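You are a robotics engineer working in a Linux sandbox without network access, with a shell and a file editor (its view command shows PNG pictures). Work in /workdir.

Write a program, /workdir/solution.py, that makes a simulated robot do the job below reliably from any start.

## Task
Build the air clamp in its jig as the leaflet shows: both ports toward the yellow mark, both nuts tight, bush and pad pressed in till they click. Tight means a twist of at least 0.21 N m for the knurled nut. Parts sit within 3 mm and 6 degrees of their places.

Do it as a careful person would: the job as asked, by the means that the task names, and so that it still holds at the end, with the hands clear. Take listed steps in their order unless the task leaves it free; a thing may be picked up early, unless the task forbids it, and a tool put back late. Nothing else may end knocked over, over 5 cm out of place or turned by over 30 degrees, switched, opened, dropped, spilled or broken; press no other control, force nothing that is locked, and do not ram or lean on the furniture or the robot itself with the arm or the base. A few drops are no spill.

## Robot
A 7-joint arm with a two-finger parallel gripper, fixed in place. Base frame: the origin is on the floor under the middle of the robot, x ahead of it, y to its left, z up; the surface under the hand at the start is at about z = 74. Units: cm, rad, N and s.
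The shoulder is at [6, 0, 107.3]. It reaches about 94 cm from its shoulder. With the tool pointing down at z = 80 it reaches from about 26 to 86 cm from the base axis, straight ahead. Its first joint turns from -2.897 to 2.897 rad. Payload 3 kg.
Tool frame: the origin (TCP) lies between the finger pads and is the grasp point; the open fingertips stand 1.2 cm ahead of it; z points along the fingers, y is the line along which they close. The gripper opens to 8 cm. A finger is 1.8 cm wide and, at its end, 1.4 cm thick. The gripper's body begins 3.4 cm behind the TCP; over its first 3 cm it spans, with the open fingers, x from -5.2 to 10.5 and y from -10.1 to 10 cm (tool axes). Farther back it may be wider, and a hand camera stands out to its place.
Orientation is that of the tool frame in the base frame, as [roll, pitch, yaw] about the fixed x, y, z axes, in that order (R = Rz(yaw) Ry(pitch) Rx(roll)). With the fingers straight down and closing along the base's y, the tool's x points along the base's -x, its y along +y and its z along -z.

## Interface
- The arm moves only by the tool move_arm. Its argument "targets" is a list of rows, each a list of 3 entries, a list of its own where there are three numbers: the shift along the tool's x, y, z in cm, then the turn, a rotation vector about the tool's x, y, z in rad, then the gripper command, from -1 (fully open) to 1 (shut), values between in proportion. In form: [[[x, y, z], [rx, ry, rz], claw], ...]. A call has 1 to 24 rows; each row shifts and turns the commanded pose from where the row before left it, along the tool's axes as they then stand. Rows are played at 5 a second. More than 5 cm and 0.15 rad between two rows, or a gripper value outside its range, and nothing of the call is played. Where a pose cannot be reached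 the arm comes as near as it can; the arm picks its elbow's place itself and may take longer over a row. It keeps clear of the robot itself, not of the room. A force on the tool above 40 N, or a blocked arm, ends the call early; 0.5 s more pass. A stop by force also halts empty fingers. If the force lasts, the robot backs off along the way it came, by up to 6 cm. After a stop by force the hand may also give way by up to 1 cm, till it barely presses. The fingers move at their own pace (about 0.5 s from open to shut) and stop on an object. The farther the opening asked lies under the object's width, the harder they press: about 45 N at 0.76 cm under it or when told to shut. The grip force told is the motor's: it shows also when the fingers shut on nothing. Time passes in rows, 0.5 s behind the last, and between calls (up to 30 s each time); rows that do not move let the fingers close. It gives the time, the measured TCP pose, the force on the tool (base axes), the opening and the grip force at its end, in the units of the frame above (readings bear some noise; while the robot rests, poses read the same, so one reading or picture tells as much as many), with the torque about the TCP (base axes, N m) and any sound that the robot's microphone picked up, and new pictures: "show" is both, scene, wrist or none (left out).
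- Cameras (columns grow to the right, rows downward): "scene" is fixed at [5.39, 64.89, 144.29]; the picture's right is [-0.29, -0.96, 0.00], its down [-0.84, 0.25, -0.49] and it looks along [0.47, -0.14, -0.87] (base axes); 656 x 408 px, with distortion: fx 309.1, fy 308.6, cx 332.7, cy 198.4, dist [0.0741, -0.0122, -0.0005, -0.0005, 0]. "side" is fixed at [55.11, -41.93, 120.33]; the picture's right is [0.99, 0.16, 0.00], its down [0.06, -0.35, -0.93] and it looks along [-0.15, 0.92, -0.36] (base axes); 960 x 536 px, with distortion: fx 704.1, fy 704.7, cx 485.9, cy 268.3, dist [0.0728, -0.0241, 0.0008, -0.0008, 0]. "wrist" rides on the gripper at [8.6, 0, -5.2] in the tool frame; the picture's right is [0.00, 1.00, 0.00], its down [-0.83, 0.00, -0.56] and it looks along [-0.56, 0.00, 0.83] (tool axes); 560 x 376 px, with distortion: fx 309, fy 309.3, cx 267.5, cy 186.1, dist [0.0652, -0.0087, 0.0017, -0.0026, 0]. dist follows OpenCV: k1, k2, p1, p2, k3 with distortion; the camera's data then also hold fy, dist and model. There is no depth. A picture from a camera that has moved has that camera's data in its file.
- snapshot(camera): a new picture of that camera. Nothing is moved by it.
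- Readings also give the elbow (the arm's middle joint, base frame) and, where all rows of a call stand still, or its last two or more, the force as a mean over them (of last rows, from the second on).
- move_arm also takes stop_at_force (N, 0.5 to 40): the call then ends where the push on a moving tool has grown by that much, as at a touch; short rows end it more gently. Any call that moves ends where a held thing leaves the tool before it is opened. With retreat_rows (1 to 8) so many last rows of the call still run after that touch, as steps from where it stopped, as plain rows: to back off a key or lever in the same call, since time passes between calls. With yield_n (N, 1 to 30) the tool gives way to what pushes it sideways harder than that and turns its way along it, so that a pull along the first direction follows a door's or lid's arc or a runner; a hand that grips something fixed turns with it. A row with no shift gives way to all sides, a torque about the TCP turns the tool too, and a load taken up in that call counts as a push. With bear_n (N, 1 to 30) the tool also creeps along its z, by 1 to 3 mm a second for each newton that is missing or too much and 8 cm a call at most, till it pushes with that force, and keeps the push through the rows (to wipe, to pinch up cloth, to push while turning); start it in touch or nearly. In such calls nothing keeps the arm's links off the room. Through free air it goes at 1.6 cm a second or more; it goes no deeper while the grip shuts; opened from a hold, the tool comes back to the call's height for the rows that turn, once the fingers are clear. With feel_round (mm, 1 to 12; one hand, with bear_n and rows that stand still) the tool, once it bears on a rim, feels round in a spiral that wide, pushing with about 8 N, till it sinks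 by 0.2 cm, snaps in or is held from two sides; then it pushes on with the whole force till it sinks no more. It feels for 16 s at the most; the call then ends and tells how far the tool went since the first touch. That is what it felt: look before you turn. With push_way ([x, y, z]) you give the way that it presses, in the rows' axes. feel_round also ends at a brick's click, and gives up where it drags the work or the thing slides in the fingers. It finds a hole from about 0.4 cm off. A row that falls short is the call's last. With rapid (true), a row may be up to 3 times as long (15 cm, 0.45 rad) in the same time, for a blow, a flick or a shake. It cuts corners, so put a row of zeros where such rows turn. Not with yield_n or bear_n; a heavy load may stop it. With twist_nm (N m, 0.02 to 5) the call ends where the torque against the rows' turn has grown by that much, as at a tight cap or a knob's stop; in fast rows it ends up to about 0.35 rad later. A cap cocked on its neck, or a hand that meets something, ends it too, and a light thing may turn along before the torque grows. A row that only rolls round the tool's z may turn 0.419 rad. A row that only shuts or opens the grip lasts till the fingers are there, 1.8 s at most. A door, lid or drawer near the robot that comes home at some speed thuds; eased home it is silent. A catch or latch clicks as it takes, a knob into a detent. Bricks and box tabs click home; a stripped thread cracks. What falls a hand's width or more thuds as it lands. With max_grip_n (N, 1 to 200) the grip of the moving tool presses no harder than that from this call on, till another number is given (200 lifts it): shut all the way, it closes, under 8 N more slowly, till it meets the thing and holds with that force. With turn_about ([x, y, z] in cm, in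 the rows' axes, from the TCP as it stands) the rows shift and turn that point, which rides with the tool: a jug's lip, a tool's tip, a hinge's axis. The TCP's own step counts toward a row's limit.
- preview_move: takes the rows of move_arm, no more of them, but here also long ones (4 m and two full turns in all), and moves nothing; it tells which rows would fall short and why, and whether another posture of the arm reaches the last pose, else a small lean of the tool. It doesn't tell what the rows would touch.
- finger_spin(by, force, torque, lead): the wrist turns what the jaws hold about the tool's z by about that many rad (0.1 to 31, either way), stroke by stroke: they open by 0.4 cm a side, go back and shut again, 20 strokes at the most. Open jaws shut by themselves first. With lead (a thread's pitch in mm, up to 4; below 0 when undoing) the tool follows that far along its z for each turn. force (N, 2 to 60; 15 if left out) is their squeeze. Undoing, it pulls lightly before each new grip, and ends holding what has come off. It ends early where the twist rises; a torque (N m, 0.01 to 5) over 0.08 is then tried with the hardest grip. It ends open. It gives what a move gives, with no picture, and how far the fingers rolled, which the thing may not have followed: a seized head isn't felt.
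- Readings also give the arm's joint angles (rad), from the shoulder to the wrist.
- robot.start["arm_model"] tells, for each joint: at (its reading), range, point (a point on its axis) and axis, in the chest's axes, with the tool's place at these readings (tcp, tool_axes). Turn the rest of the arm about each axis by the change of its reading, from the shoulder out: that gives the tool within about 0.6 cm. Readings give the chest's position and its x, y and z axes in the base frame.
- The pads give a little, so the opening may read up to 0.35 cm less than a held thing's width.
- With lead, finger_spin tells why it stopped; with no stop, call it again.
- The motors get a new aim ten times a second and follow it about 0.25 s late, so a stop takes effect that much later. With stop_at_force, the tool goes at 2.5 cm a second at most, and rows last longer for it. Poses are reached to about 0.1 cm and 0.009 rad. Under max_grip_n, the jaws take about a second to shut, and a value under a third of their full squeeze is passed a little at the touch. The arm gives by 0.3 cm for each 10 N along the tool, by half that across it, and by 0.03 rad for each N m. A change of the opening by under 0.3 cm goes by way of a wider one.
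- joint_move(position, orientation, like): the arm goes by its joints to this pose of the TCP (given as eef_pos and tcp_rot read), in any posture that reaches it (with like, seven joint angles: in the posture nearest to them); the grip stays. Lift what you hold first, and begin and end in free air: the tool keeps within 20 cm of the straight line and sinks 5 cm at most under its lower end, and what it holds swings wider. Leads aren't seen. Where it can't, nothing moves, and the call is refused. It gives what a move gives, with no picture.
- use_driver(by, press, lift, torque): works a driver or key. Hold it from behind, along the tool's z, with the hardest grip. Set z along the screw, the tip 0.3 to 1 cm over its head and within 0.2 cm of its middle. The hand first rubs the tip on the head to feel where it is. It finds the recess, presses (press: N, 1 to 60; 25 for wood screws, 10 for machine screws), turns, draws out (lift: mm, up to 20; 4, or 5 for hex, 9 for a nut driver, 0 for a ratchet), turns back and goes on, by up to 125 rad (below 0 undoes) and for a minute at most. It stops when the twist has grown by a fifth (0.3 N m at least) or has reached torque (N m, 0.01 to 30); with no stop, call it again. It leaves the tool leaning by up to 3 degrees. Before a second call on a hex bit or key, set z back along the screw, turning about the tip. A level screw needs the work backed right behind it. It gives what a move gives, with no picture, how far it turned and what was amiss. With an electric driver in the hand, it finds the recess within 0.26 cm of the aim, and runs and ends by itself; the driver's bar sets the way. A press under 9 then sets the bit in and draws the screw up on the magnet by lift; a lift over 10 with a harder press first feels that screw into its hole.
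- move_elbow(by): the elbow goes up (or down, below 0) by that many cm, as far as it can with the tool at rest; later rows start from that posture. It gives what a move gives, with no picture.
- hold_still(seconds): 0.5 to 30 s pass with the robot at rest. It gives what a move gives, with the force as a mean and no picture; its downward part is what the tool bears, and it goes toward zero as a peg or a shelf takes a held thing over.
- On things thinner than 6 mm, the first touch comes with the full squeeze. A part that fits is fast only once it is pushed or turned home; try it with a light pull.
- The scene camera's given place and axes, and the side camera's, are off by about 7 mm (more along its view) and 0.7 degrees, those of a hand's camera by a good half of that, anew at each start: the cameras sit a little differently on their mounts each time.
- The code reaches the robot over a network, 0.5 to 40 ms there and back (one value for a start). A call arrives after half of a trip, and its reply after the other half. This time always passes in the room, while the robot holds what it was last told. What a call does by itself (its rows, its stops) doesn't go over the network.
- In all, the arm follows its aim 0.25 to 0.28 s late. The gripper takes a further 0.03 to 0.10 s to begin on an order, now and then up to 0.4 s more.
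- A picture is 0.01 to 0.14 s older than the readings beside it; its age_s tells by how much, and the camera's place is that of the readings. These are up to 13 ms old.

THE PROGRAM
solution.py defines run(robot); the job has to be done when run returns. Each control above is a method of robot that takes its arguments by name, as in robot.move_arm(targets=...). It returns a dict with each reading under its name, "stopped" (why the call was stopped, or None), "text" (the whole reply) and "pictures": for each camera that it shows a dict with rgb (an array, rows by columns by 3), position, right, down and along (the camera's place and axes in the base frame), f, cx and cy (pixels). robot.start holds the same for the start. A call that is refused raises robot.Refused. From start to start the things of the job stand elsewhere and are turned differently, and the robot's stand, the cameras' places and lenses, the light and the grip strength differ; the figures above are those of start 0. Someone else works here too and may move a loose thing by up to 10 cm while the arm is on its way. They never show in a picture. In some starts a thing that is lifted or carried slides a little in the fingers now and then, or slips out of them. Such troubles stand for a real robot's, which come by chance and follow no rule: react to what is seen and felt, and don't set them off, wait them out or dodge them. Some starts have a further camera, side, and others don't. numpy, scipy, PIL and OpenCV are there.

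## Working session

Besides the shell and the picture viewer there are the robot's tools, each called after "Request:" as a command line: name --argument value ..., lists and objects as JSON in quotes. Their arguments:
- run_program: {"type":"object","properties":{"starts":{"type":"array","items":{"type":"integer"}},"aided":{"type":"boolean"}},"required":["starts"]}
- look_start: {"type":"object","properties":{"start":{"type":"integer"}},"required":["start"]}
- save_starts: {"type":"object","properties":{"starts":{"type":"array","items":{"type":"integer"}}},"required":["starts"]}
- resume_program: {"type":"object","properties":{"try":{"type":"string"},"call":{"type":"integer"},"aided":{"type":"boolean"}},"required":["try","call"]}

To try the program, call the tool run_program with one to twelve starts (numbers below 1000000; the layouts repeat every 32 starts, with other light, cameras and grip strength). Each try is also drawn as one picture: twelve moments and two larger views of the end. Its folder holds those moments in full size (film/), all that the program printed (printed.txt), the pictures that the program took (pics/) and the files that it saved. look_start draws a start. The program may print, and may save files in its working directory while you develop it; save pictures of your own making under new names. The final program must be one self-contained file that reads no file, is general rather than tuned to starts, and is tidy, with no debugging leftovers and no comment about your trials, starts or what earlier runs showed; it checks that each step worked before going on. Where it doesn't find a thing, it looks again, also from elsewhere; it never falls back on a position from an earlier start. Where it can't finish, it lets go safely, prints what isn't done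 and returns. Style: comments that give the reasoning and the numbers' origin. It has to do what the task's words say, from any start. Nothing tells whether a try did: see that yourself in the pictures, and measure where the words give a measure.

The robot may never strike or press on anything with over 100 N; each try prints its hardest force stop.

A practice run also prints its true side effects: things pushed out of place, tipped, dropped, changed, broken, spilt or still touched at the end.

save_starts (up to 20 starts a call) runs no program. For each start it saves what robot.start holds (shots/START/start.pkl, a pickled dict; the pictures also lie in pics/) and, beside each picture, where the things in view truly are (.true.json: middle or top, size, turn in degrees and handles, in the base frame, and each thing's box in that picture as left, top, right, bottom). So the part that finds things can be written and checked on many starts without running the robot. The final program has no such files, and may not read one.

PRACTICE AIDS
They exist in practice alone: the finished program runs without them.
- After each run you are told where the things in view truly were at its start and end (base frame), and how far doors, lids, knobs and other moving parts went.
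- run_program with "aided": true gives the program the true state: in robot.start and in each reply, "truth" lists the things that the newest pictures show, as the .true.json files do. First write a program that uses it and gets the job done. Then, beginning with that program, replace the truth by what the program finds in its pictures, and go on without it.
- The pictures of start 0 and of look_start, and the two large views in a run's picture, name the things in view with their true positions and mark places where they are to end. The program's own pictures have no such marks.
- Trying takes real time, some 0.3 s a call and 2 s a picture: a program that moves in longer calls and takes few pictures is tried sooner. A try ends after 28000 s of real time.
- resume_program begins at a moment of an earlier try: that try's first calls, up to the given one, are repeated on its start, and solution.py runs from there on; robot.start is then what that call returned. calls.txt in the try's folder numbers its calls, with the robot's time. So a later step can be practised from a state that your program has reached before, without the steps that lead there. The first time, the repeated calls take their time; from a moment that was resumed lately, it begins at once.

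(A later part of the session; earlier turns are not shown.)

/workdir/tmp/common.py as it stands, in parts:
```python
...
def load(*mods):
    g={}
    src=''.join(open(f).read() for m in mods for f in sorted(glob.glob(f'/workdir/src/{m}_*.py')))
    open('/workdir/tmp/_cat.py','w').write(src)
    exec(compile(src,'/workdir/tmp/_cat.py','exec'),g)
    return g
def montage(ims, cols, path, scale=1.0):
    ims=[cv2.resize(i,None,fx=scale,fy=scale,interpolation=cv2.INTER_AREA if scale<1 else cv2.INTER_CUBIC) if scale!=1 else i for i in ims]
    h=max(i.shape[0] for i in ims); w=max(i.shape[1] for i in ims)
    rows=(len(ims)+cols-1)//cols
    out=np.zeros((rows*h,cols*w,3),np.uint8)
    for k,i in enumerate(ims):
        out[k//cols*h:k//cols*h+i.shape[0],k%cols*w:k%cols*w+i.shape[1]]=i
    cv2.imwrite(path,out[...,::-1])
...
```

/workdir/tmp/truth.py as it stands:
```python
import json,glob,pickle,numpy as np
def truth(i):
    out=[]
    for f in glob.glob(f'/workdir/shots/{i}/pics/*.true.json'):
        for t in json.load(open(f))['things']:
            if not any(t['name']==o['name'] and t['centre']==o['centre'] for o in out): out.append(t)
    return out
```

```bash
cd /workdir/tmp; grep -h "drop at" ../runs/023*/log.txt | tr '\n' ' '; cat > x6.py <<'E'
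from common import *
ims=[]
for s in (48,49,52,58):
    D=pickle.load(open(glob.glob(f'/workdir/runs/023_start{s}/log.pkl')[0],'rb'))
    ims+=[v['reading']['pictures']['wrist']['rgb'] for v in D['views'][-3:]]
montage(ims,3,'o.png')
E
python3 x6.py
```

```text
   drop at 4.61494431320114 0.3757224990500776    drop at 6.923888262573017 0.23392155603058823    drop at 4.520420065047175 0.0948737860409992    drop at 3.1582873618194656 0.393986334540795    drop at 2.8600980911516496 0.13445298285676355    drop at 5.912900245864383 0.530310983266925    drop at 4.865677011800374 0.10878065829842828    drop at 0.08880945507603943 0.2012943708018412 
```

View /workdir/tmp/o.png

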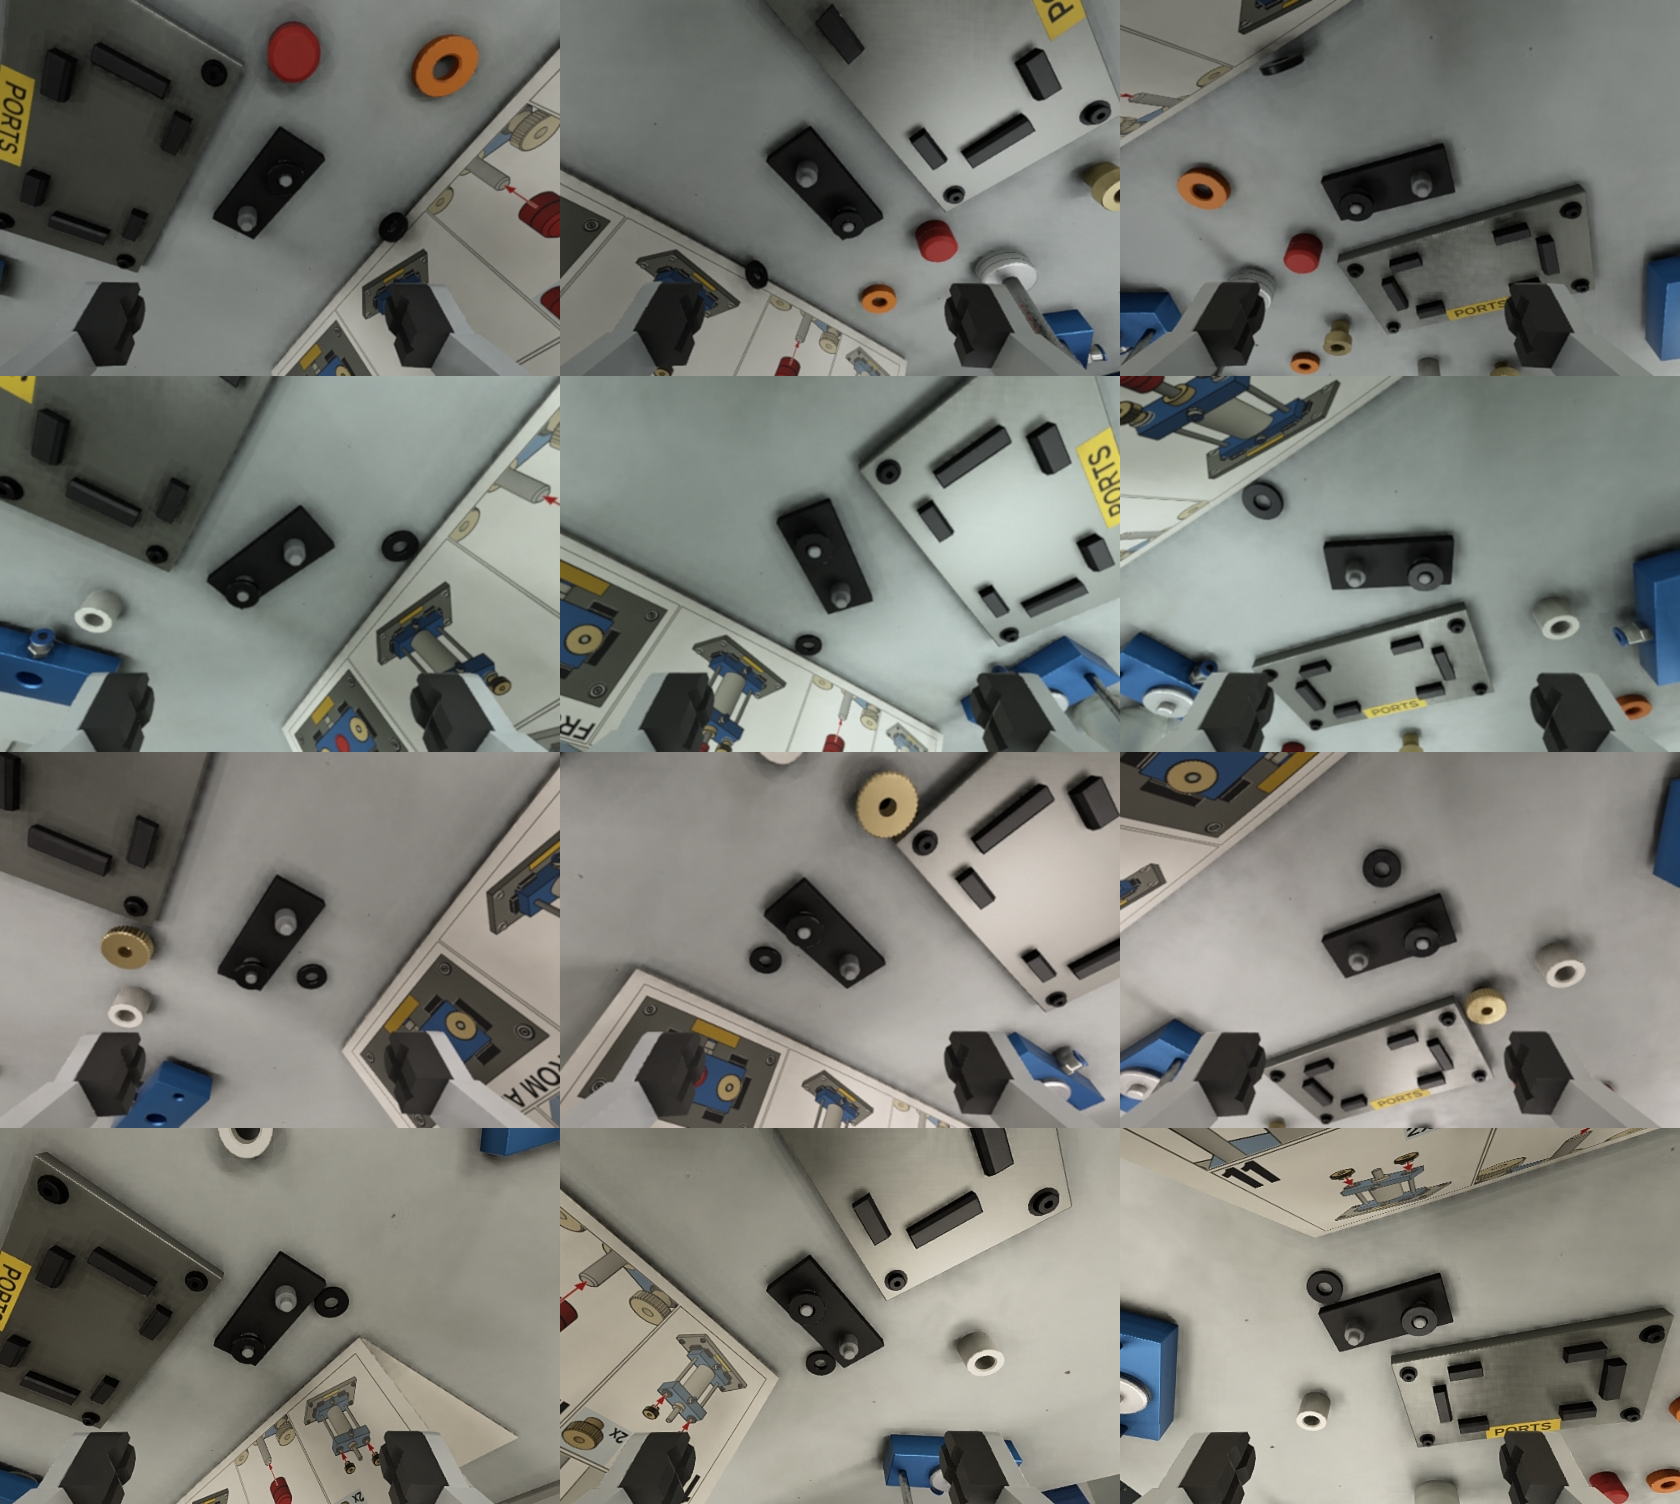

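```bash
cd /workdir && ls && wc -l src/*.py && cat mk.sh && cat src/f_job.py
```

```text
mk.sh
pics
runs
shots
solution.py
src
start0
tmp
   329 src/a_geometry.py
   460 src/b_vision.py
   186 src/c_arm.py
   132 src/d_room.py
   132 src/e_plan.py
   437 src/f_job.py
   300 src/g_build.py
   129 src/z_dev.py
  2105 total
#!/bin/sh
# mk.sh [python line for the dev part]
cd /workdir && cat src/[a-g]_*.py > tmp/final.py && cat tmp/final.py src/z_dev.py | python3 -c "
import sys; print(sys.stdin.read().replace('#DEV#', sys.argv[1] if len(sys.argv) > 1 else ''), end='')" "$@" > solution.py && python3 -c "import solution" && python3 -m pyflakes tmp/final.py 2>/dev/null; true


# ------------------------------------------------------------------------------------ handling

KINDS = ["rear block", "front block", "barrel", "piston", "ring", "ring", "spacer", "bush", "nut", "nut",
         "pad", "holder"]
CLEAR_Z = 30.0                  # over the bench: the fingers then pass over leaflet and cabinet
PEGS, PEG_SEAT = (-2.2, 2.2), 1.8            # where the washers lie on their holder


class Worker:
    """Knows where the parts are; fetches, carries and puts them down."""

    def __init__(self, robot):
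        self.robot, self.arm = robot, Arm(robot)
        self.bench_z, self.room, self.jig, self.held = BENCH_Z, None, None, None
        self.parts, self.wanted = [], list(KINDS)

    def loose(self, kind):
        return [part for part in self.parts if part.kind == kind and not part.fitted]

    def missing(self):
        kinds = list(self.wanted)
        for part in self.parts:
            if part.kind in kinds:
                kinds.remove(part.kind)
        return kinds

    # ---- looking

    def look(self):
        return self.arm.view(self.held)

    def look_from(self, tool):
        """For views from high up; one that falls a little short does as well."""
        self.straighten(tool)
        stopped = self.arm.play(self.arm.swing(tool), look=True)
        if stopped and not self.arm.stuck:
            raise Trouble("stopped while looking round: " + stopped)
        self.arm.reckon()
        return self.look()

    def over(self, direction, radius, height=33.0):
        """Tipped back by 0.3 rad, the camera looks nearly straight down."""
        place = SHOULDER * (1, 1, 0) + polar(direction, radius) + UP * (self.bench_z + height)
        return Pose(place, tool_axes(direction, -0.3))

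    def aimed_at(self, point, twist, lean, distance):
        R = tool_axes(bearing(point) + twist, lean)
        camera = Pose(R=R) @ self.arm.mount.pose
        return Pose(point - distance * camera.R[:, 2] - camera.p, R)

    def overview(self, shift=0.0):
        """Seven overlapping views of the bench round the jig; `shift` gives other standpoints."""
        middle = bearing(self.jig.pose.p) + 0.15 * shift
        return [self.look_from(self.over(middle + turn, radius - 5 * abs(shift))) for turn, radius in
                ((-0.5, 46), (0, 44), (0.5, 46), (0.45, 66), (0.15, 66), (-0.15, 66), (-0.45, 66))]

    def rise(self, height):
        aim = self.arm.aim
        self.arm.play(self.arm.line(aim.shifted(UP * max(self.bench_z + height - aim.p[2], 0.0)), 2.5))

    def survey(self):
        """Finds the jig, calibrates the camera on it, then finds the parts and the bench's borders."""
        self.rise(36.0)
        start = bearing(self.arm.tool.p)
        for radius, turn in [(r, t) for r in (52, 64, 42) for t in (0.0, 0.5, -0.5, 1.0, -1.0, 1.5, -1.5)]:
            self.jig = find_jig(self.look_from(self.over(start + turn, radius, 36.0)), self.bench_z)
            if self.jig:
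                break
        else:
            raise Trouble("the jig was not found")
        self.jig.fitted, self.parts = True, [self.jig]
        views = self.overview()
        # Seen with the hand turned all ways, the jig shows up the error of the camera's mount.
        close = [self.look_from(self.aimed_at(self.jig.pose.p + UP, *how)) for how in
                 ((-1.3, 0.0, 29), (0, -0.35, 26), (1.5, -0.1, 28), (3.0, -0.5, 26), (2.6, 0.05, 30))]
        fit([self.jig], close, freedom=(1, 1, 0.1, 0, 0, 0.2), search=16, radii=(4, 3, 3, 2, 1.5),
            mount_freedom=(0.4,) * 3 + (0.012,) * 3)
        views += close
        for _ in range(3):
            self.find_missing(views)
            fit(self.parts, views, self.parts, freedom=(1, 1, 0.05, 0, 0, 0.2), search=0, radii=(2, 2, 1.5, 1.5),
                mount_freedom=(0.2,) * 3 + (0.006,) * 3)
            self.parts = [part for part in self.parts if part.fitted or support(part, views, self.parts)[0] > 0.62]
            if not self.missing():
                break
        self.bench_z = float(np.median([part.pose.p[2] for part in self.parts]))
        for part in self.parts:
            part.pose.p[2] = self.bench_z
        self.room = Room(views, self.jig, self.parts)
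        if self.missing():
            self.search()
        for peg in PEGS:
            self.parts.append(Part("washer", Pose()))
            self.parts[-1].peg = peg
            self.wanted.append("washer")
        self.follow_holder()

    def find_missing(self, views):
        self.parts += find_parts(self.missing(), views, Plan(self.jig.pose.p, 50.0, 0.15), self.bench_z, self.parts)

    def follow_holder(self):
        """Black on black, the washers hardly show; they are where their holder's pegs are."""
        for part in self.loose("washer"):
            if part.peg:
                part.pose = self.loose("holder")[0].pose @ standing(part.peg, 0, PEG_SEAT)

    def gone(self, part, views):
        """Whether a loose part's place is in plain view, and the part is not there."""
        if part.fitted or part.held or part.peg:
            return False
        score, seen = support(part, views, self.parts)
        return seen > 0.7 and score < 0.3

    def floors(self):
        """The level faces of jig and clamp that a dropped part may come to lie on: (height, test for points)."""
        def over(part, box):
            return lambda points: (np.abs(part.pose.local(points)[..., :2]) < box[1:4:2]).all(-1)

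        faces = [(part, part.shape.boxes[-1 if part is self.jig else 0]) for part in self.parts
                 if part.fitted and len(part.shape.boxes)]
        return [(part.pose.p[2] + box[5], over(part, box)) for part, box in faces]

    def on_bench(self, points):
        return (self.room.inset(points) > 0.7) & ~self.floors()[0][1](points)

    def views_of(self, point, nearest):
        """Views of a point from three sides, each from as near as the hand has room."""
        spheres, views = self.obstacles(), []
        for twist in (-1.0, 0.9, 2.8):
            tools = (self.aimed_at(point, twist, lean, distance)
                     for distance in np.arange(nearest, 50.0, 3.0) for lean in (0.0, -0.3, 0.3))
            tool = next((t for t in tools if reachable(t) and clearance(t, 8.0, spheres, self.bench_z) > 2.0), None)
            if tool:
                with suppress(Mishap):
                    self.travel(tool, 8.0)
                views.append(self.look())
        return views

    def examine(self, guess):
        """Finds out from close by whether a round part is about there, and how it lies."""
        kind, floor = guess.kind, guess.floor
        self.parts.append(guess)                     # the hand has to keep off it
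        views = self.views_of(guess.middle, 20.0 + guess.shape.reach)
        self.parts.remove(guess)
        plan = Plan(guess.middle, 3.0 + guess.shape.reach, 0.15)
        places = stray_places(kind, views, plan, floor, self.parts, lambda points: self.room.inset(points) > 0.5)
        guesses = [guess] + [part for place in places[:1] for part in resting_guesses(kind, place)]
        part = best_guess(guesses, views, self.parts)
        if part:
            self.parts.append(part)
        return part

    def search(self, near=None):
        """Looks for what has been moved or dropped: round `near`, all over the bench, on the jig, and again."""
        self.rise(CLEAR_Z)
        for shift in (None, 0.0, "jig", 1.0, -1.0)[near is None:]:
            floors, half = [(self.bench_z, self.on_bench)], 50.0
            if shift is None:
                radius = np.clip(apart(near, SHOULDER) - 6.0, 38.0, 66.0)
                views = [self.look_from(self.over(bearing(near) + side / radius, radius - back, CLEAR_Z))
                         for side, back in ((-11.0, 0.0), (0.0, 6.0), (11.0, 0.0))]
            elif shift == "jig":
                views, floors, half = self.views_of(self.jig.pose.p + UP * 5.0, 30.0), self.floors(), 12.0
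            else:
                views = self.overview(shift)
            self.parts = [part for part in self.parts if not self.gone(part, views)]
            plan = Plan(self.jig.pose.p, half, 0.15)
            self.parts += find_parts([kind for kind in self.missing() if kind not in RESTS], views, plan,
                                     self.bench_z, self.parts)
            for kind, (floor, allowed) in product(set(self.missing()) & set(RESTS), floors):
                guesses = find_parts([kind], views, plan, floor, self.parts) if floor == self.bench_z else []
                guesses += [Part(kind, Pose(place)) for place in stray_places(kind, views, plan, floor, self.parts, allowed)[:2]]
                for guess in guesses:
                    if kind in self.missing():
                        self.examine(guess)
            self.rise(CLEAR_Z)
            if not self.missing():
                return self.follow_holder()
        raise Trouble("not found: " + ", ".join(self.missing()))

    # ---- moving

    def obstacles(self, without=(), extra=()):
        """Spheres on everything that stands. The hand comes from above, so it cannot go under an overhang."""
        found = [self.room.spheres]
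        for part in [*self.parts, *extra]:
            if not part.held and part not in without:
                drops = np.arange(0.0, max(part.floor - self.bench_z, 0.1), 2.5)
                found += [part.spheres(part.pose.shifted(-UP * drop)) for drop in drops]
        return np.vstack(found)

    def straighten(self, goal):
        """From a joint's end or a flipped wrist, rows may not find the way back; a joint move does."""
        arm = self.arm
        if arm.stuck or (arm.flipped and pointing(goal)[0] < 0.4):
            self.rise(CLEAR_Z + 5.0)                 # it may sink by 5 cm on the way
            arm.unwind(Pose(self.over(bearing(arm.tool.p), 50.0, CLEAR_Z + 5.0).p, tool_axes(bearing(arm.tool.p))))

    def route(self, goal):
        """The pose to rise to, and the swing from there to over the goal: as low as hand and load can pass."""
        aim, spheres = self.arm.aim, self.obstacles()

        def free(tool):
            gap = clearance(tool, 8.0, spheres, self.bench_z)
            if self.held:
                shape = self.held.shape
                body = np.c_[shape.low, shape.high].reshape(1, 6)
                gap = min(gap, box_gap(body, spheres_in(tool @ self.held.pose, spheres, 20.0)))
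            return gap > 1.8

        z = max(min(aim.p[2], self.bench_z + 20.0), goal.p[2])
        while True:
            start = Pose([*aim.p[:2], max(z, aim.p[2])], aim.R)
            across = self.arm.swing(Pose([*goal.p[:2], z], goal.R), start)
            if z >= self.bench_z + CLEAR_Z or all(map(free, across)):
                return start, across
            z += 2.0

    def travel(self, goal, opening=None):
        """Up, round and down to the goal; a second time, from the plain posture, if the arm gets stuck."""
        arm = self.arm
        for _ in range(2):
            self.straighten(goal)
            start, across = self.route(goal)
            stopped = arm.play(arm.line(start, 2.5), rest=1)
            if opening:                              # only now: lower down the fingers may lack the room
                arm.set_opening(opening)
            stopped = stopped or arm.play(across, rest=1)
            if not stopped:
                arm.raise_elbow()
                stopped = arm.play(arm.line(goal, 1.6), look=True)
            if not arm.stuck:
                break
        if stopped or arm.leaning:
            raise Mishap("stopped on the way: " + (stopped or "the arm touched something"))
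        arm.reckon()

    # ---- taking

    def options(self, part, pose, play=None, without=(), extra=()):
        spheres = self.obstacles([part, *without], extra)
        if pose.tilt > 0.3:
            return cross_grips(part, spheres, self.bench_z)
        return grip_options(part, pose, play or GRIPS[part.kind].play, spheres, self.bench_z)

    def movable(self):
        return [part for part in self.parts if part.kind in GRIPS and not part.fitted and part.pose.tilt < 0.3]

    def make_room(self, part, pose, play=None):
        """The ways to hold the part at `pose`; loose parts that leave it none are first moved aside."""
        options = self.options(part, pose, play)
        if options:
            return options
        movable = [other for other in self.movable() if other is not part]
        tools = [tool for _, tool in sorted(self.options(part, pose, play, movable).values(), key=lambda o: -o[0])]
        if not tools:
            raise Trouble("there is no room for the hand at the " + part.kind)

        def gap(tool, other, there):
            return clearance(tool, GRIPS[part.kind].width + 1.6, other.spheres(there), -np.inf)

        tool = min(tools, key=lambda tool: sum(gap(tool, other, other.pose) < 0.5 for other in movable))
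        for other in movable:
            if gap(tool, other, other.pose) < 0.5:
                self.restage(other, lambda there, _: gap(tool, other, there) > 2.5)
        return self.options(part, pose, play)

    def restage(self, part, suits):
        """Carries a part to the roomiest place for which suits(pose, ways to hold it there) holds."""
        take = self.options(part, part.pose)
        turns = (0.0,) if GRIPS[part.kind].turns is None else (0.0, np.pi, np.pi / 2, -np.pi / 2)
        for place, turn in product(self.free_places(part)[:40], turns):
            pose = standing(*place, bearing(place) + turn)
            there = self.options(part, pose)
            pairs = pairings(take, there)
            if pairs and suits(pose, there):
                self.pick(part, pairs[0][1])
                return self.set_down(pose, pairs[0][2])
        raise Trouble("there is no place to put the " + part.kind)

    def stand_up(self, part):
        """Tips a fallen part toward upright; one that lies upside down needs this twice."""
        holds = [(merit, tool.inverse() @ part.pose) for merit, tool in self.make_room(part, part.pose).values()]
        hold, pose, tool = landing(part, holds, self.free_places(part)[:12], self.obstacles([part]), self.bench_z)
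        self.pick(part, part.pose @ hold.inverse())
        self.set_down(pose, tool)
        self.settle(part)

    def settle(self, part):
        """A round part that was let go askew is looked at anew: it may have dropped either way, or rolled."""
        if part.kind in RESTS:
            self.parts.remove(part)
            tilt = min(RESTS[part.kind], key=lambda rest: abs(rest - part.pose.tilt))
            if not self.examine(resting(part.kind, np.r_[part.middle[:2], self.bench_z], tilt, part.azimuth)):
                self.search(part.pose.p)

    def fetch(self, kind, put):
        """Takes a loose part in one of the ways that `put` offers; returns the tool pose for putting it.

        Where no way of holding it suits both places, it is first set down somewhere roomier.
        """
        for _ in range(3):
            takes = [(part, self.options(part, part.pose)) for part in self.loose(kind)]
            choices = [(*pair, part) for part, take in takes for pair in pairings(take, put)[:1]]
            if choices:
                _, take, tool, part = max(choices, key=lambda choice: choice[0])
                self.pick(part, take)
                return tool
            part, take = max(takes, key=lambda entry: len(entry[1]))
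            if take:
                self.restage(part, lambda _, there: any(there[key][0] > put[key][0] - 0.3 for key in put if key in there))
            else:
                self.make_room(part, part.pose)
        raise Trouble("there is no way to carry the " + kind)

    def free_places(self, part):
        """Places on the bench in easy reach and well inside its borders, the roomiest first."""
        spheres, middle = self.obstacles([part]), bearing(self.jig.pose.p)
        places = [SHOULDER * (1, 1, 0) + polar(middle + turn, radius) + UP * self.bench_z
                  for turn in np.arange(-0.6, 0.61, 0.08) for radius in range(42, 70, 4)]
        room = [min(np.hypot(*(spheres[:, :2] - place[:2]).T).min(), self.room.inset(place) - 2.0, 12.0)
                - 0.03 * apart(place, part.world(self.arm.tool).p) for place in places]
        return [places[k] for k in np.argsort(room)[::-1]]

    def locate(self, part, views, search):
        """Refits a part that is about to be taken, and makes sure that it is there."""
        shown = self.loose("holder")[0] if part.peg else part
        fit([shown], views, self.parts, search=search)
        if support(shown, views[-1:], self.parts)[0] < 0.35:
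            self.parts.remove(shown)
            raise Mishap("the " + shown.kind + " is not where it was")
        self.follow_holder()

    def pick(self, part, tool):
        arm, grip = self.arm, GRIPS[part.kind]
        offset = part.pose.inverse() @ tool.shifted(-0.22 * UP * bool(part.peg))     # room for a deeper grip
        self.travel(tool.shifted(UP * 7.0), grip.width + 2 * grip.play)
        views = [self.look()]
        self.locate(part, views, 10)
        goal = part.pose @ offset
        if arm.feel(goal, 6.0, look=True) or arm.leaning:
            if arm.tool.p[2] > goal.p[2] + 0.3 or arm.leaning:
                raise Mishap("the arm touched something on its way to the " + part.kind)
            offset = part.pose.inverse() @ Pose([*goal.p[:2], arm.tool.p[2] + 0.05], goal.R)
        views.append(self.look())
        self.locate(part, views, 0)
        arm.trim(lambda: (part.pose @ offset).p - arm.tool.p, 0.1)
        arm.claw = 1.0
        arm.play([], rest=3)
        if not -0.45 < arm.opening - grip.width < 0.2:
            arm.set_opening(grip.width + 2 * grip.play)
            arm.play([], rest=3)
            self.parts.remove(part)
            raise Mishap("the fingers missed the " + part.kind)
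        part.pose, part.held, part.peg, self.held = arm.tool.inverse() @ part.pose, True, None, part
        arm.play(arm.line(arm.aim.shifted(UP * 3.0), 1.0), look=True)
        self.measure_held(self.look())

    def holding(self):
        return self.arm.opening > GRIPS[self.held.kind].width - 0.6

    def measure_held(self, view):
        """One picture tells little of depth and tilt, so these are kept unless the part has plainly slid."""
        part, before = self.held, self.held.pose
        if not self.holding():
            raise Mishap("the " + part.kind + " slipped out")
        fit([part], [view], self.parts, (0.3, 0.3, 0.3, 0.1, 0.1, 0.02), search=16)
        slid, score = part.pose, support(part, [view], self.parts)[0]
        part.pose = before
        fit([part], [view], self.parts, (0.1, 0.1, 0, 0.01, 0.01, 0.01), search=8)
        gain = score - support(part, [view], self.parts)[0]
        if gain > (-0.03 if abs(before.local(slid.p)[2]) > 0.25 else 0.15):
            part.pose = slid
        view.carried = [Part(part.kind, part.world(view.tool))]
        if (before.inverse() @ part.pose).tilt > 0.1:
            raise Mishap("the " + part.kind + " has tipped in the fingers")

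    # ---- putting

    def tool_for(self, pose, planned):
        """The tool pose near the planned one that brings the held part to this pose."""
        part = self.held
        if GRIPS[part.kind].turns is None:           # a round part may be turned any way
            axis = (planned @ part.pose).R[:, 2]
            pose = Pose(pose.p, rotation(np.cross(axis, pose.R[:, 2])) @ (planned @ part.pose).R)
        return pose @ part.pose.inverse()

    def height(self):
        return self.held.world(self.arm.tool).p[2]

    def lower(self, z, force=6.0, speed=1.2):
        """Lowers the held part by feel until its underside is at z; True if it touched before."""
        return self.arm.feel(self.arm.aim.shifted(UP * (z - self.height())), force, speed, rest=2)

    def let_go(self, pose, play=0.3):
        """Takes the load off the part, opens the fingers and rises; the part is then at about `pose`."""
        arm, part = self.arm, self.held
        if arm.aim.p[2] < arm.tool.p[2] - 0.12:
            arm.play([Pose([*arm.aim.p[:2], arm.tool.p[2]], arm.aim.R)], rest=1)
        arm.set_opening(GRIPS[part.kind].width + 2 * play)
        arm.play([], rest=2)
        part.pose, part.held, self.held = pose, False, None
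        if arm.feel(arm.aim.shifted(UP * 5.0), 10.0, look=True):
            raise Mishap("the hand caught on something as it left the " + part.kind)

    def set_down(self, pose, planned):
        """Puts the held part on the bench."""
        self.travel(self.tool_for(pose.shifted(UP * 2.0), planned))
        self.measure_held(self.look())
        self.lower(pose.p[2] - 0.4, 4.0)
        self.let_go(Pose([*self.held.world(self.arm.tool).p[:2], pose.p[2]], pose.R), 0.5)

    def empty_hand(self):
        """Puts down what the hand still holds; what has slipped out counts as missing."""
        arm, part = self.arm, self.held
        arm.play([], rest=3)
        if part and self.holding():
            _, pose, tool = landing(part, [(0.0, part.pose)], self.free_places(part)[:12], self.obstacles(), self.bench_z)
            self.set_down(pose, tool)
            self.settle(part)
        elif part:
            self.parts.remove(part)
            self.held = None

    def recover(self):
        """After a mishap: empties the hand, finds out anew where things are and stands up what has fallen."""
        near = self.arm.tool.p
        self.empty_hand()
        self.search(near)
        for _ in range(6):
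            fallen = [part for part in self.parts if part.pose.tilt > 0.3]
            if not fallen:
                return
            self.stand_up(fallen[0])
        raise Trouble("a fallen part does not stay upright")
```

```bash
cd /workdir && cat src/g_build.py && cat src/z_dev.py
```

```text
# ------------------------------------------------------------------------------------ assembly

PITCH = 0.125                   # of the M8 tie rods
SNUG, PROOF, TORQUE = 0.15, 0.22, 0.3        # N m: half way; just over the 0.21 asked for; that and a margin
STROKE = 1.95                   # any wider, and a finger would come within 7 mm of the piston rod
SHORT = 0.08                    # a nut is first run down to this gap: twice the error of its height
NUDGES = [(0, 0), (0, 0), (0.08, 0), (-0.08, 0), (0, 0.08), (0, -0.08)]   # about the error of a fit


class Assembly(Worker):
    """The leaflet's steps. The heights of the seats follow from the parts' sizes."""

    def __init__(self, robot):
        super().__init__(robot)
        self.built = {}
        self.wrenches = {}                           # for each nut on its rod: the tool, from the nut, as a stroke begins

    def on(self, part, z, x=0.0):
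        """A seat that follows the part as that is measured anew; the ports go toward the mark."""
        return lambda: standing(*part.pose.apply((x, 0, z)), self.jig.pose.yaw)

    def line_up(self, seat, put, entry, mates, nudge):
        """Holds the part 3 mm over the height `entry`, upright on the axis of `seat()`."""
        arm, views = self.arm, []

        def place(gap):
            return Pose([*(seat().p[:2] + nudge), entry + gap], seat().R)

        for gap in (3.0, 0.3):
            goal = self.tool_for(place(gap), put)
            if not views:
                self.travel(goal)
            elif arm.feel(goal, 6.0, look=True) and self.height() > entry + 0.6:
                raise Mishap("the " + self.held.kind + " touched something above its place")
            views.append(self.look())
            self.measure_held(views[-1])
            for mate in mates:
                fit([mate], views, self.parts, (0.1, 0.1, 0, 0, 0, 0.01), search=0, radii=(3, 2, 1.5))
        arm.trim(lambda: (place(0.0).p - self.held.world(arm.tool).p) * (1, 1, 0), 0.055)

    def insert(self, kind, seat, entry, mates, end=None, slack=0.25, put=None):
        """Fetches a part and lowers it onto its seat, or to the height `end` if it is to slide the rest."""
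        goal = seat().p[2] if end is None else end
        put = put or self.make_room(self.loose(kind)[0], Pose([*seat().p[:2], goal], seat().R), 0.25)
        tool = self.fetch(kind, put)
        self.arm.sounds.clear()
        for tries, nudge in enumerate(NUDGES):
            try:
                self.line_up(seat, tool, entry, mates, nudge)
                self.lower(goal - 0.4 * (end is None), 6.0 + min(tries, 3))
            except Mishap:
                if self.holding() or apart(self.held.world(self.arm.tool).p, seat().p) > 0.5:
                    raise
            # What slips out right over its place may have dropped in; the check that follows will tell.
            if self.height() < goal + slack or not self.holding():
                return
            self.arm.feel(self.arm.aim.shifted(UP * (entry + 1.0 - self.height())), 15.0)
        raise Mishap("the " + kind + " does not go in")

    def leave(self, seat, play=0.3):
        """Lets go of the part on its seat and checks that it is there."""
        part = self.held
        self.let_go(seat, play)
        self.confirm(part)

    def confirm(self, part):
        """Looks from further sides, and from right above, while the part shows too little to tell."""
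        part.fitted, views = True, []
        for twist in (None, 0.6, 2.2):
            if twist:
                self.travel(self.aimed_at(np.r_[part.pose.p[:2], part.top], twist, -0.4, self.jig.top + 29.0 - part.top))
            views.append(self.look())
            fit([part], views, self.parts, (0.1, 0.1, 0.05, 0, 0, 0.02), search=0, radii=(3, 2, 1.5))
            score, seen = support(part, views, self.parts)
            if score > 0.45 and seen > 0.25:
                break
        if score < 0.3:
            self.parts.remove(part)
            raise Mishap("the " + part.kind + " is not in its place")
        self.built[part.kind] = part

    def press_home(self, seat, straddle):
        """Presses the held part in till it clicks: first in the grip, then with the fingertips."""
        arm, part = self.arm, self.held
        for force in (12.0, 17.0):                   # from about 20 N on the part slides in the fingers
            if self.holding() and not arm.clicked:
                self.lower(self.height() - 0.9, force, 0.5)
        upright = tool_axes(heading_of(arm.aim.R))
        self.let_go(seat)
        if not arm.clicked:
            self.travel(Pose([*seat.p[:2], part.top + TIP + 1.5], upright), straddle)
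            for force in (20.0, 32.0):
                if not arm.clicked:
                    arm.feel(Pose([*seat.p[:2], part.top + TIP - 1.2], upright), force, 0.6, rest=2)
            arm.play(arm.line(arm.aim.shifted(UP * 6.0), 1.0))
        self.confirm(part)
        if not arm.clicked:
            raise Trouble("the " + part.kind + " does not click in")

    def stroke(self, angle, step, torque):
        """From open fingers at a nut: grips and turns. Returns how far, and whether the torque stopped it.

        finger_spin is of no use here: its strokes of over 2.5 rad swing a finger into the piston rod.
        """
        arm, start = self.arm, self.arm.aim
        arm.claw = 1.0
        arm.play([start, start, start.shifted(-0.06 * UP)])          # 2 N keep it on the thread
        if arm.opening < GRIPS["nut"].width - 0.5:
            raise Trouble("a nut has come off its rod")
        before = heading_of(arm.tool.R)
        stopped = arm.roll(angle, step, twist_nm=torque)
        return wrap(before - heading_of(arm.tool.R)), bool(stopped)

    def turn_back(self, nut, look):
        """Opens the fingers, follows the nut down and turns the hand back for the next stroke."""
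        arm, start = self.arm, self.wrenches[nut]
        arm.set_opening(GRIPS["nut"].width + 0.8)
        arm.play([arm.aim] + arm.line(Pose(nut.pose.p + start.p, arm.aim.R), 0.5))
        arm.roll(wrap(heading_of(arm.aim.R) - heading_of(start.R)), look=look)

    def run_down(self, tip, seat):
        """Starts the held nut on its thread and runs it down to just short of the washer."""
        arm, nut, held = self.arm, self.held, self.holding()
        self.wrenches[nut] = Pose(arm.tool.p - [*tip.p[:2], self.height()], arm.aim.R)
        nut.pose, nut.held, self.held = standing(*tip.p[:2], self.height() if held else tip.p[2]), False, None
        if held:
            arm.roll(STROKE, bear_n=3.0)
        for count in range(32):                      # 17 strokes do it if the thread catches at once
            self.turn_back(nut, look=count % 2 == 0)
            if count % 2 == 0:
                view, expected = self.look(), nut.pose.p[2]
                fit([nut], [view], self.parts, (0, 0, 0.2, 0, 0, 0), search=0, radii=(4, 3, 2, 1.5))
                if support(nut, [view], self.parts)[0] < 0.25:
                    self.parts.remove(nut)
                    raise Mishap("the nut has come off the rod")
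                if abs(nut.pose.p[2] - expected) < 0.05:             # averaging beats one picture's 0.2 mm
                    nut.pose.p[2] = (nut.pose.p[2] + 2 * expected) / 3
            left = (nut.pose.p[2] - seat.p[2] - SHORT) / PITCH * 2 * np.pi
            if left < 0.3:
                break
            turned, stopped = self.stroke(min(left, STROKE), 0.4, SNUG)
            nut.pose.p[2] -= PITCH * turned / (2 * np.pi)
            if stopped and left > 3 * STROKE:
                raise Trouble("a nut binds on its thread")
        else:
            raise Trouble("a nut does not run down")
        arm.play(arm.line(arm.aim.shifted(UP * 5.0), 1.0), look=True)
        self.confirm(nut)

    def wrench(self, nut, torque):
        """Gives a nut one stroke. Returns how far it turned till it met the torque; inf if it did not."""
        arm, start = self.arm, self.wrenches[nut].shifted(nut.pose.p)
        self.travel(start.shifted(UP * 4.0), GRIPS["nut"].width + 1.0)
        if arm.feel(start, 6.0, rest=1):
            raise Mishap("the hand touched something on its way to a nut")
        arm.trim(lambda: start.p - arm.tool.p, 0.08)
        # The torque rises by 0.5 N m per rad or more, and a stop takes 0.3 s: so, slowly.
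        turned, stopped = self.stroke(STROKE * 0.6, 0.05, torque)
        arm.set_opening(GRIPS["nut"].width + 1.0)
        arm.play([arm.aim] * 2 + arm.line(arm.aim.shifted(UP * 5.0), 1.5))
        return turned if stopped else np.inf

    def tighten(self):
        """Goes from nut to nut, a stroke each: one pulled down alone would tip the front block."""
        def both(torque):
            return max(self.wrench(nut, torque) for nut in self.wrenches if nut.fitted)

        if not any(both(SNUG) < np.inf for _ in range(12)):
            raise Trouble("the nuts do not come down")
        for rounds in range(6):
            if both(TORQUE) < 0.2:                   # each met it straight away
                return
            # A weak grip slips before the full torque; what it has reached is then put to the test.
            if rounds >= 2 and both(PROOF) < 0.6:
                return
        raise Trouble("the nuts do not come tight")

    # ---- the steps

    def clear_site(self):
        """Moves away the parts that the hand could hardly get at once the clamp stands."""
        clamp = [Part(kind, self.jig.pose.shifted(UP * (PLATE + z)))
                 for kind, z in (("rear block", 0.0), ("barrel", 2.0), ("piston", 3.4), ("front block", 9.4))]

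        def ease(part, pose, extra):
            return max((merit for merit, _ in self.options(part, pose, None, self.movable(), extra).values()), default=-1)

        for part in self.movable():
            if part.kind != "rear block" and ease(part, part.pose, clamp) < min(0.3, ease(part, part.pose, ()) - 0.1):
                self.make_room(part, part.pose)
                self.restage(part, lambda pose, _: ease(part, pose, clamp) > 0.5)

    def rear_block(self):
        seat = self.on(self.jig, PLATE)
        self.insert("rear block", seat, self.jig.top, [])
        self.leave(seat())

    def first_ring(self):
        rear = self.built["rear block"]
        seat = self.on(rear, 2.6)
        self.insert("ring", seat, rear.pose.p[2] + 3.2, [rear])
        self.leave(seat(), 0.2)

    def barrel(self):
        rear = self.built["rear block"]
        seat = self.on(rear, 2.0)
        self.insert("barrel", seat, self.built["ring"].top, [rear])
        self.leave(seat())

    def piston(self):
        barrel = self.built["barrel"]
        seat = self.on(barrel, 1.4)
        self.insert("piston", seat, barrel.top, [barrel])
        self.leave(seat())

    def onto_rod(self, kind, z):
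        """The part is led down the piston rod until the palm is 6 mm from the rod's tip."""
        piston = self.built["piston"]
        seat = self.on(piston, z)
        self.insert(kind, seat, piston.top, [piston], piston.top + 0.6 - PALM - TIP - GRIPS[kind].tips)
        self.leave(seat())

    def front_block(self):
        rear = self.built["rear block"]
        seat = self.on(rear, 9.4)
        self.insert("front block", seat, self.built["piston"].top, [rear])
        self.leave(seat())

    def bush(self):
        piston, front = self.built["piston"], self.built["front block"]
        seat = self.on(piston, front.top - 1.4 - piston.pose.p[2])
        self.insert("bush", seat, piston.top, [piston], slack=0.5)
        self.press_home(seat(), 1.5)

    def washer(self, x):
        """The fingertips reach below the washer, so it is let go 3 mm over the block."""
        rear = self.built["rear block"]
        seat = self.on(rear, 12.0, x)
        self.insert("washer", seat, rear.top, [rear], seat().p[2] + 0.3)
        self.leave(seat())

    def nut(self, x):
        """The hand stands upright, so that its strokes lie evenly about the line of the rods."""
        rear = self.built["rear block"]
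        tip = self.on(rear, 13.1, x)
        tools = [GRIPS["nut"].tool(tip(), 0.0, tip().yaw + side + STROKE / 2, 0.0) for side in (0.0, np.pi)]
        tool = min(tools, key=lambda tool: abs(twist_of(tool) - STROKE / 2 - sum(HEADING_RANGE) / 2))
        self.insert("nut", tip, rear.top, [rear], put={0.0: (worth(np.inf), tool)})
        self.run_down(tip(), self.on(rear, 12.4, x)())

    def pad(self):
        piston = self.built["piston"]
        seat = self.on(piston, 11.6)
        self.insert("pad", seat, piston.top, [piston], slack=0.5)
        self.press_home(seat(), 0.6)

    def steps(self):
        return [("room round the jig", self.clear_site), ("rear block", self.rear_block),
                ("first ring", self.first_ring), ("barrel", self.barrel), ("piston", self.piston),
                ("spacer", partial(self.onto_rod, "spacer", 1.6)), ("second ring", partial(self.onto_rod, "ring", 3.6)),
                ("front block", self.front_block), ("bush", self.bush),
                ("first washer", partial(self.washer, -TIE)), ("second washer", partial(self.washer, TIE)),
                ("first nut", partial(self.nut, -TIE)), ("second nut", partial(self.nut, TIE)),
                ("tightening", self.tighten), ("pad", self.pad)]

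    def attempt(self, name, step):
        for tries in range(7):
            try:
                if tries:
                    self.recover()
                return step()
            except Mishap as mishap:
                print(f"{name}: {mishap}.")
        raise Trouble("it went wrong too often")

    def withdraw(self):
        """Leaves nothing in the fingers and takes the hand clear of everything."""
        arm = self.arm
        with suppress(Trouble):
            self.empty_hand()
        if self.held:                                # no good place was found: it is lowered where it is
            self.lower(self.bench_z - 0.4, 4.0, 2.5)
        arm.set_opening(min(arm.opening + 0.8, 8.0))
        arm.play([], rest=3)
        self.rise(CLEAR_Z)


def run(robot):
    job = Assembly(robot)
    steps = job.steps()
    try:
        job.survey()
        while steps:
            job.attempt(*steps[0])
            steps.pop(0)
    except Trouble as trouble:
        print(f"Stopped: {trouble}. Not done: {', '.join(name for name, _ in steps)}.")
    job.withdraw()


# ---- development logging (not part of the final program)
import pickle as _pk, traceback as _tb, time as _time, os as _os, glob as _glob
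np.set_printoptions(precision=2, suppress=True, linewidth=250)
_LOG = []; _VIEWS = []; _N = [0]; _JOB = []; _STATES = []
_KNOWN = ('t:', 'eef_pos', 'tcp_rot', 'ft_force', 'mean force', 'moment', 'opening', 'grasp_force', 'joint', 'elbow', 'chest')
def _log(*a):
    _LOG.append(' '.join(str(x) for x in a))
def _pp(pose):
    J = _JOB[0].jig
    q = (standing(*J.pose.p[:2], 0, J.pose.yaw).inverse() @ pose) if J else pose
    return '(%.2f %.2f %.2f | yaw %.1f tilt %.1f %.1f)' % (*q.p, np.degrees(q.yaw), *np.degrees(q.R[:2, 2]))
class _Robot:
    def __init__(self, robot):
        self._r = robot; self.start = robot.start; self.Refused = robot.Refused
    def __getattr__(self, name):
        f = getattr(self._r, name)
        def call(**k):
            r = f(**k); _N[0] += 1
            if name in ('move_elbow', 'joint_move'): _log('   elbow', _JOB[0].arm.reading['elbow'], '->', r['elbow'], _JOB[0].arm.reading['joint angles'], '->', r['joint angles'])
            o = {a: b for a, b in k.items() if a not in ('targets', 'like', 'position', 'orientation')}
            if 'eef_pos' in r:
                t = tool_pose(r); extra = ' | '.join(l for l in r['text'].split('\n') if l and not l.startswith(_KNOWN) and 'picture' not in l[:12])
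                _log('   #%d t%.0f %s %d %s -> %s F%s %s op %.2f %s' % (_N[0], r['t'], name, len(k.get('targets', ())), o or '', _pp(t)[1:].split('|')[0], np.array(r['ft_force']).round(0), 'h%.2f Mz%.2f' % (wrap(heading_of(t.R) - _JOB[0].jig.pose.yaw), r['moment'][2]) if name != 'move_arm' or 'bear_n' in k or 'twist_nm' in k else '', r['opening'], extra), 'aim%s' % ((_JOB[0].arm.aim.p - t.p) @ _JOB[0].jig.pose.R) if _JOB[0].jig and not r['stopped'] else '')
            else:
                _log('   #%d %s' % (_N[0], name), r['text'][:300])
            return r
        return call
def _dump(j):
    idx = {id(p): k for k, p in enumerate(j.parts)}
    return dict(parts=[(p.kind, p.pose.p.copy(), p.pose.R.copy(), {a: b for a, b in vars(p).items() if a not in ('kind', 'shape', 'pose')}) for p in j.parts],
                built={k: idx.get(id(p)) for k, p in j.built.items()}, wanted=list(j.wanted), bench_z=j.bench_z, claw=j.arm.claw,
                mount=(j.arm.mount.pose.p, j.arm.mount.pose.R), room=j.room and (j.room.z, [(b.p, b.R) for b in j.room.borders], j.room.spheres))
def _restore(j, s):
    j.parts = []
    for k, p, R, extra in s['parts']:
        j.parts.append(Part(k, Pose(p, R))); vars(j.parts[-1]).update(extra)
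    j.jig = j.parts[0]; j.built = {k: j.parts[i] for k, i in s['built'].items()}; j.wanted = s['wanted']; j.bench_z = s['bench_z']
    j.held = next((p for p in j.parts if p.held), None); j.arm.claw = s['claw']; j.arm.mount.pose = Pose(*s['mount'])
    j.room = Room.__new__(Room); j.room.z = s['room'][0]; j.room.borders = [Pose(*b) for b in s['room'][1]]; j.room.spheres = s['room'][2]
def _wrap(cls, name):
    f = getattr(cls, name)
    def w(self, *a, **k):
        _log('>', name, *[x.kind if isinstance(x, Part) else ('%.2f' % x if isinstance(x, float) else x) for x in a if isinstance(x, (Part, str, float))], '@%d' % _N[0] if name == 'attempt' else '')
        if name == 'attempt': _STATES.append((a[0], _N[0], _dump(self)))
        try:
            r = f(self, *a, **k)
        except Trouble as e:
            _log('!!', name, e); raise
        h = self.held
        if name == 'examine': _log('<', name, r and (r.kind, _pp(r.pose), 'tilt %.2f az %.2f' % (r.pose.tilt, r.azimuth)), 'v%d' % (len(_VIEWS) - 1))
        elif h or r is not None:
            _log('<', name, ('held ' + _pp(h.world(self.arm.tool))) if h else '', np.round(r, 2) if isinstance(r, float) or (isinstance(r, tuple) and isinstance(r[0], float)) else (r if isinstance(r, bool) else ''))
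        return r
    setattr(cls, name, w)
for _c in (Worker, Assembly):
    for _n in [n for n in vars(_c) if n in ('attempt', 'search', 'recover', 'pick', 'line_up', 'lower', 'let_go', 'set_down', 'press_home', 'run_down', 'restage', 'tighten', 'confirm', 'overview', 'make_room', 'examine', 'stand_up', 'wrench', 'empty_hand', 'withdraw')]:
        _wrap(_c, _n)
_fit = fit
def fit(parts, views, others=(), *a, **k):
    before = [p.pose for p in parts]
    _fit(parts, views, others, *a, **k)
    if _JOB and _JOB[0].room is not None and len(parts) == 1 and any(parts[0] is p for p in _JOB[0].parts):
        p = parts[0]; sc = support(p, views[-1:], others)
        _log('      fit v%d/%d %s %s d%s sup %.2f/%.2f' % (views[-1].n, len(views), p.kind, _pp(p.world(views[-1].tool)), p.pose.p - before[0].p, *sc), ('hand %s' % p.pose.p) if p.held else '')
        _VIEWS[views[-1].n]['fits'].append((p.kind, p.held, p.pose.p, p.pose.R))
_fp = find_parts
def find_parts(kinds, *a, **k):
    r = _fp(kinds, *a, **k)
    _log('      find', kinds if len(kinds) < 5 else len(kinds), '->', [(p.kind, _pp(p.pose)) for p in r] if len(r) < 4 else len(r))
    return r
_look = Worker.look
def _lk(self):
    v = _look(self); v.n = len(_VIEWS)
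    r = {k: x for k, x in self.arm.reading.items() if k != 'truth'}
    _VIEWS.append(dict(reading=r, call=_N[0], fits=[], parts=[(p.kind, p.held, p.pose.p, p.pose.R) for p in self.parts]))
    return v
Worker.look = _lk
_init = Worker.__init__
def _in(self, robot):
    _JOB[:] = [self]; _init(self, robot)
Worker.__init__ = _in
_run = run
DROPS = None
#DEV#
def _drop(j, kind, lean, height):
    part = j.loose(kind)[0]
    if getattr(j, '_done', None) == (kind, lean, height): return
    opts = j.make_room(part, part.pose)
    _, tool = max(opts.values(), key=lambda o: o[0])
    j.pick(part, tool)
    spheres = j.obstacles()
    for up, place, tw in product((0, 1.5, 3, 4.5, 6), j.free_places(part)[3:30], (0.3, 0.0, -0.4, 0.7, 2.9)):
        pose = part.shape.laid(place + UP * (height + up), tool_axes(bearing(place) + tw, lean) @ part.pose.R)
        t = pose @ part.pose.inverse()
        if reachable(t) and clearance(t, 8.0, spheres, j.bench_z) > 1.0: break
    else: raise Trouble('no drop pose')
    _log('   drop at', _pp(pose), 'tilt %.2f up %.1f' % (pose.tilt, up))
    j.travel(t)
    j.arm.set_opening(8.0); j.arm.play([], rest=4)
    j._done = (kind, lean, height)
    j.arm.play(j.arm.line(j.arm.aim.shifted(UP * 8.0)))
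    j.parts.remove(part); j.held = None
    raise Mishap('dropped on purpose')
def _wdrop(j):
    rng = np.random.default_rng(int(j.jig.pose.p[0] * 1e4))
    for part in j.loose('washer'):
        opts = j.make_room(part, part.pose)
        j.pick(part, max(opts.values(), key=lambda o: o[0])[1])
        h, off = rng.uniform(0, 8), polar(rng.uniform(0, 6.3), rng.uniform(0, 0.9))
        _log('   drop at', h, np.linalg.norm(off))
        j.arm.play(j.arm.line(j.arm.aim.shifted(UP * h + off)), rest=2)
        j.arm.set_opening(4.0); j.arm.play([], rest=4)
        j.parts.remove(part); j.held = None
        j.arm.play(j.arm.line(j.arm.aim.shifted(UP * 4.0)))
    j.views_of(j.loose('holder')[0].middle, 21.0)
def run(robot):
    t0 = _time.process_time()
    try:
        if DROPS:
            Assembly.steps = lambda self: [('drop %s %s %s' % d, partial(_drop, self, *d)) for d in DROPS]
        _run(_Robot(robot))
    except Exception:
        _log(_tb.format_exc()); print(_tb.format_exc()[-400:])
    j = _JOB[0]
    _log('cpu %.0f calls %d views %d' % (_time.process_time() - t0, _N[0], len(_VIEWS)))
    open('log.txt', 'w').write('\n'.join(_LOG) + '\n')
    _pk.dump(dict(views=_VIEWS, states=_STATES, mount=(j.arm.mount.pose.p, j.arm.mount.pose.R), jig=(j.jig.pose.p, j.jig.pose.yaw) if j.jig else None), open('log.pkl', 'wb'))
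```

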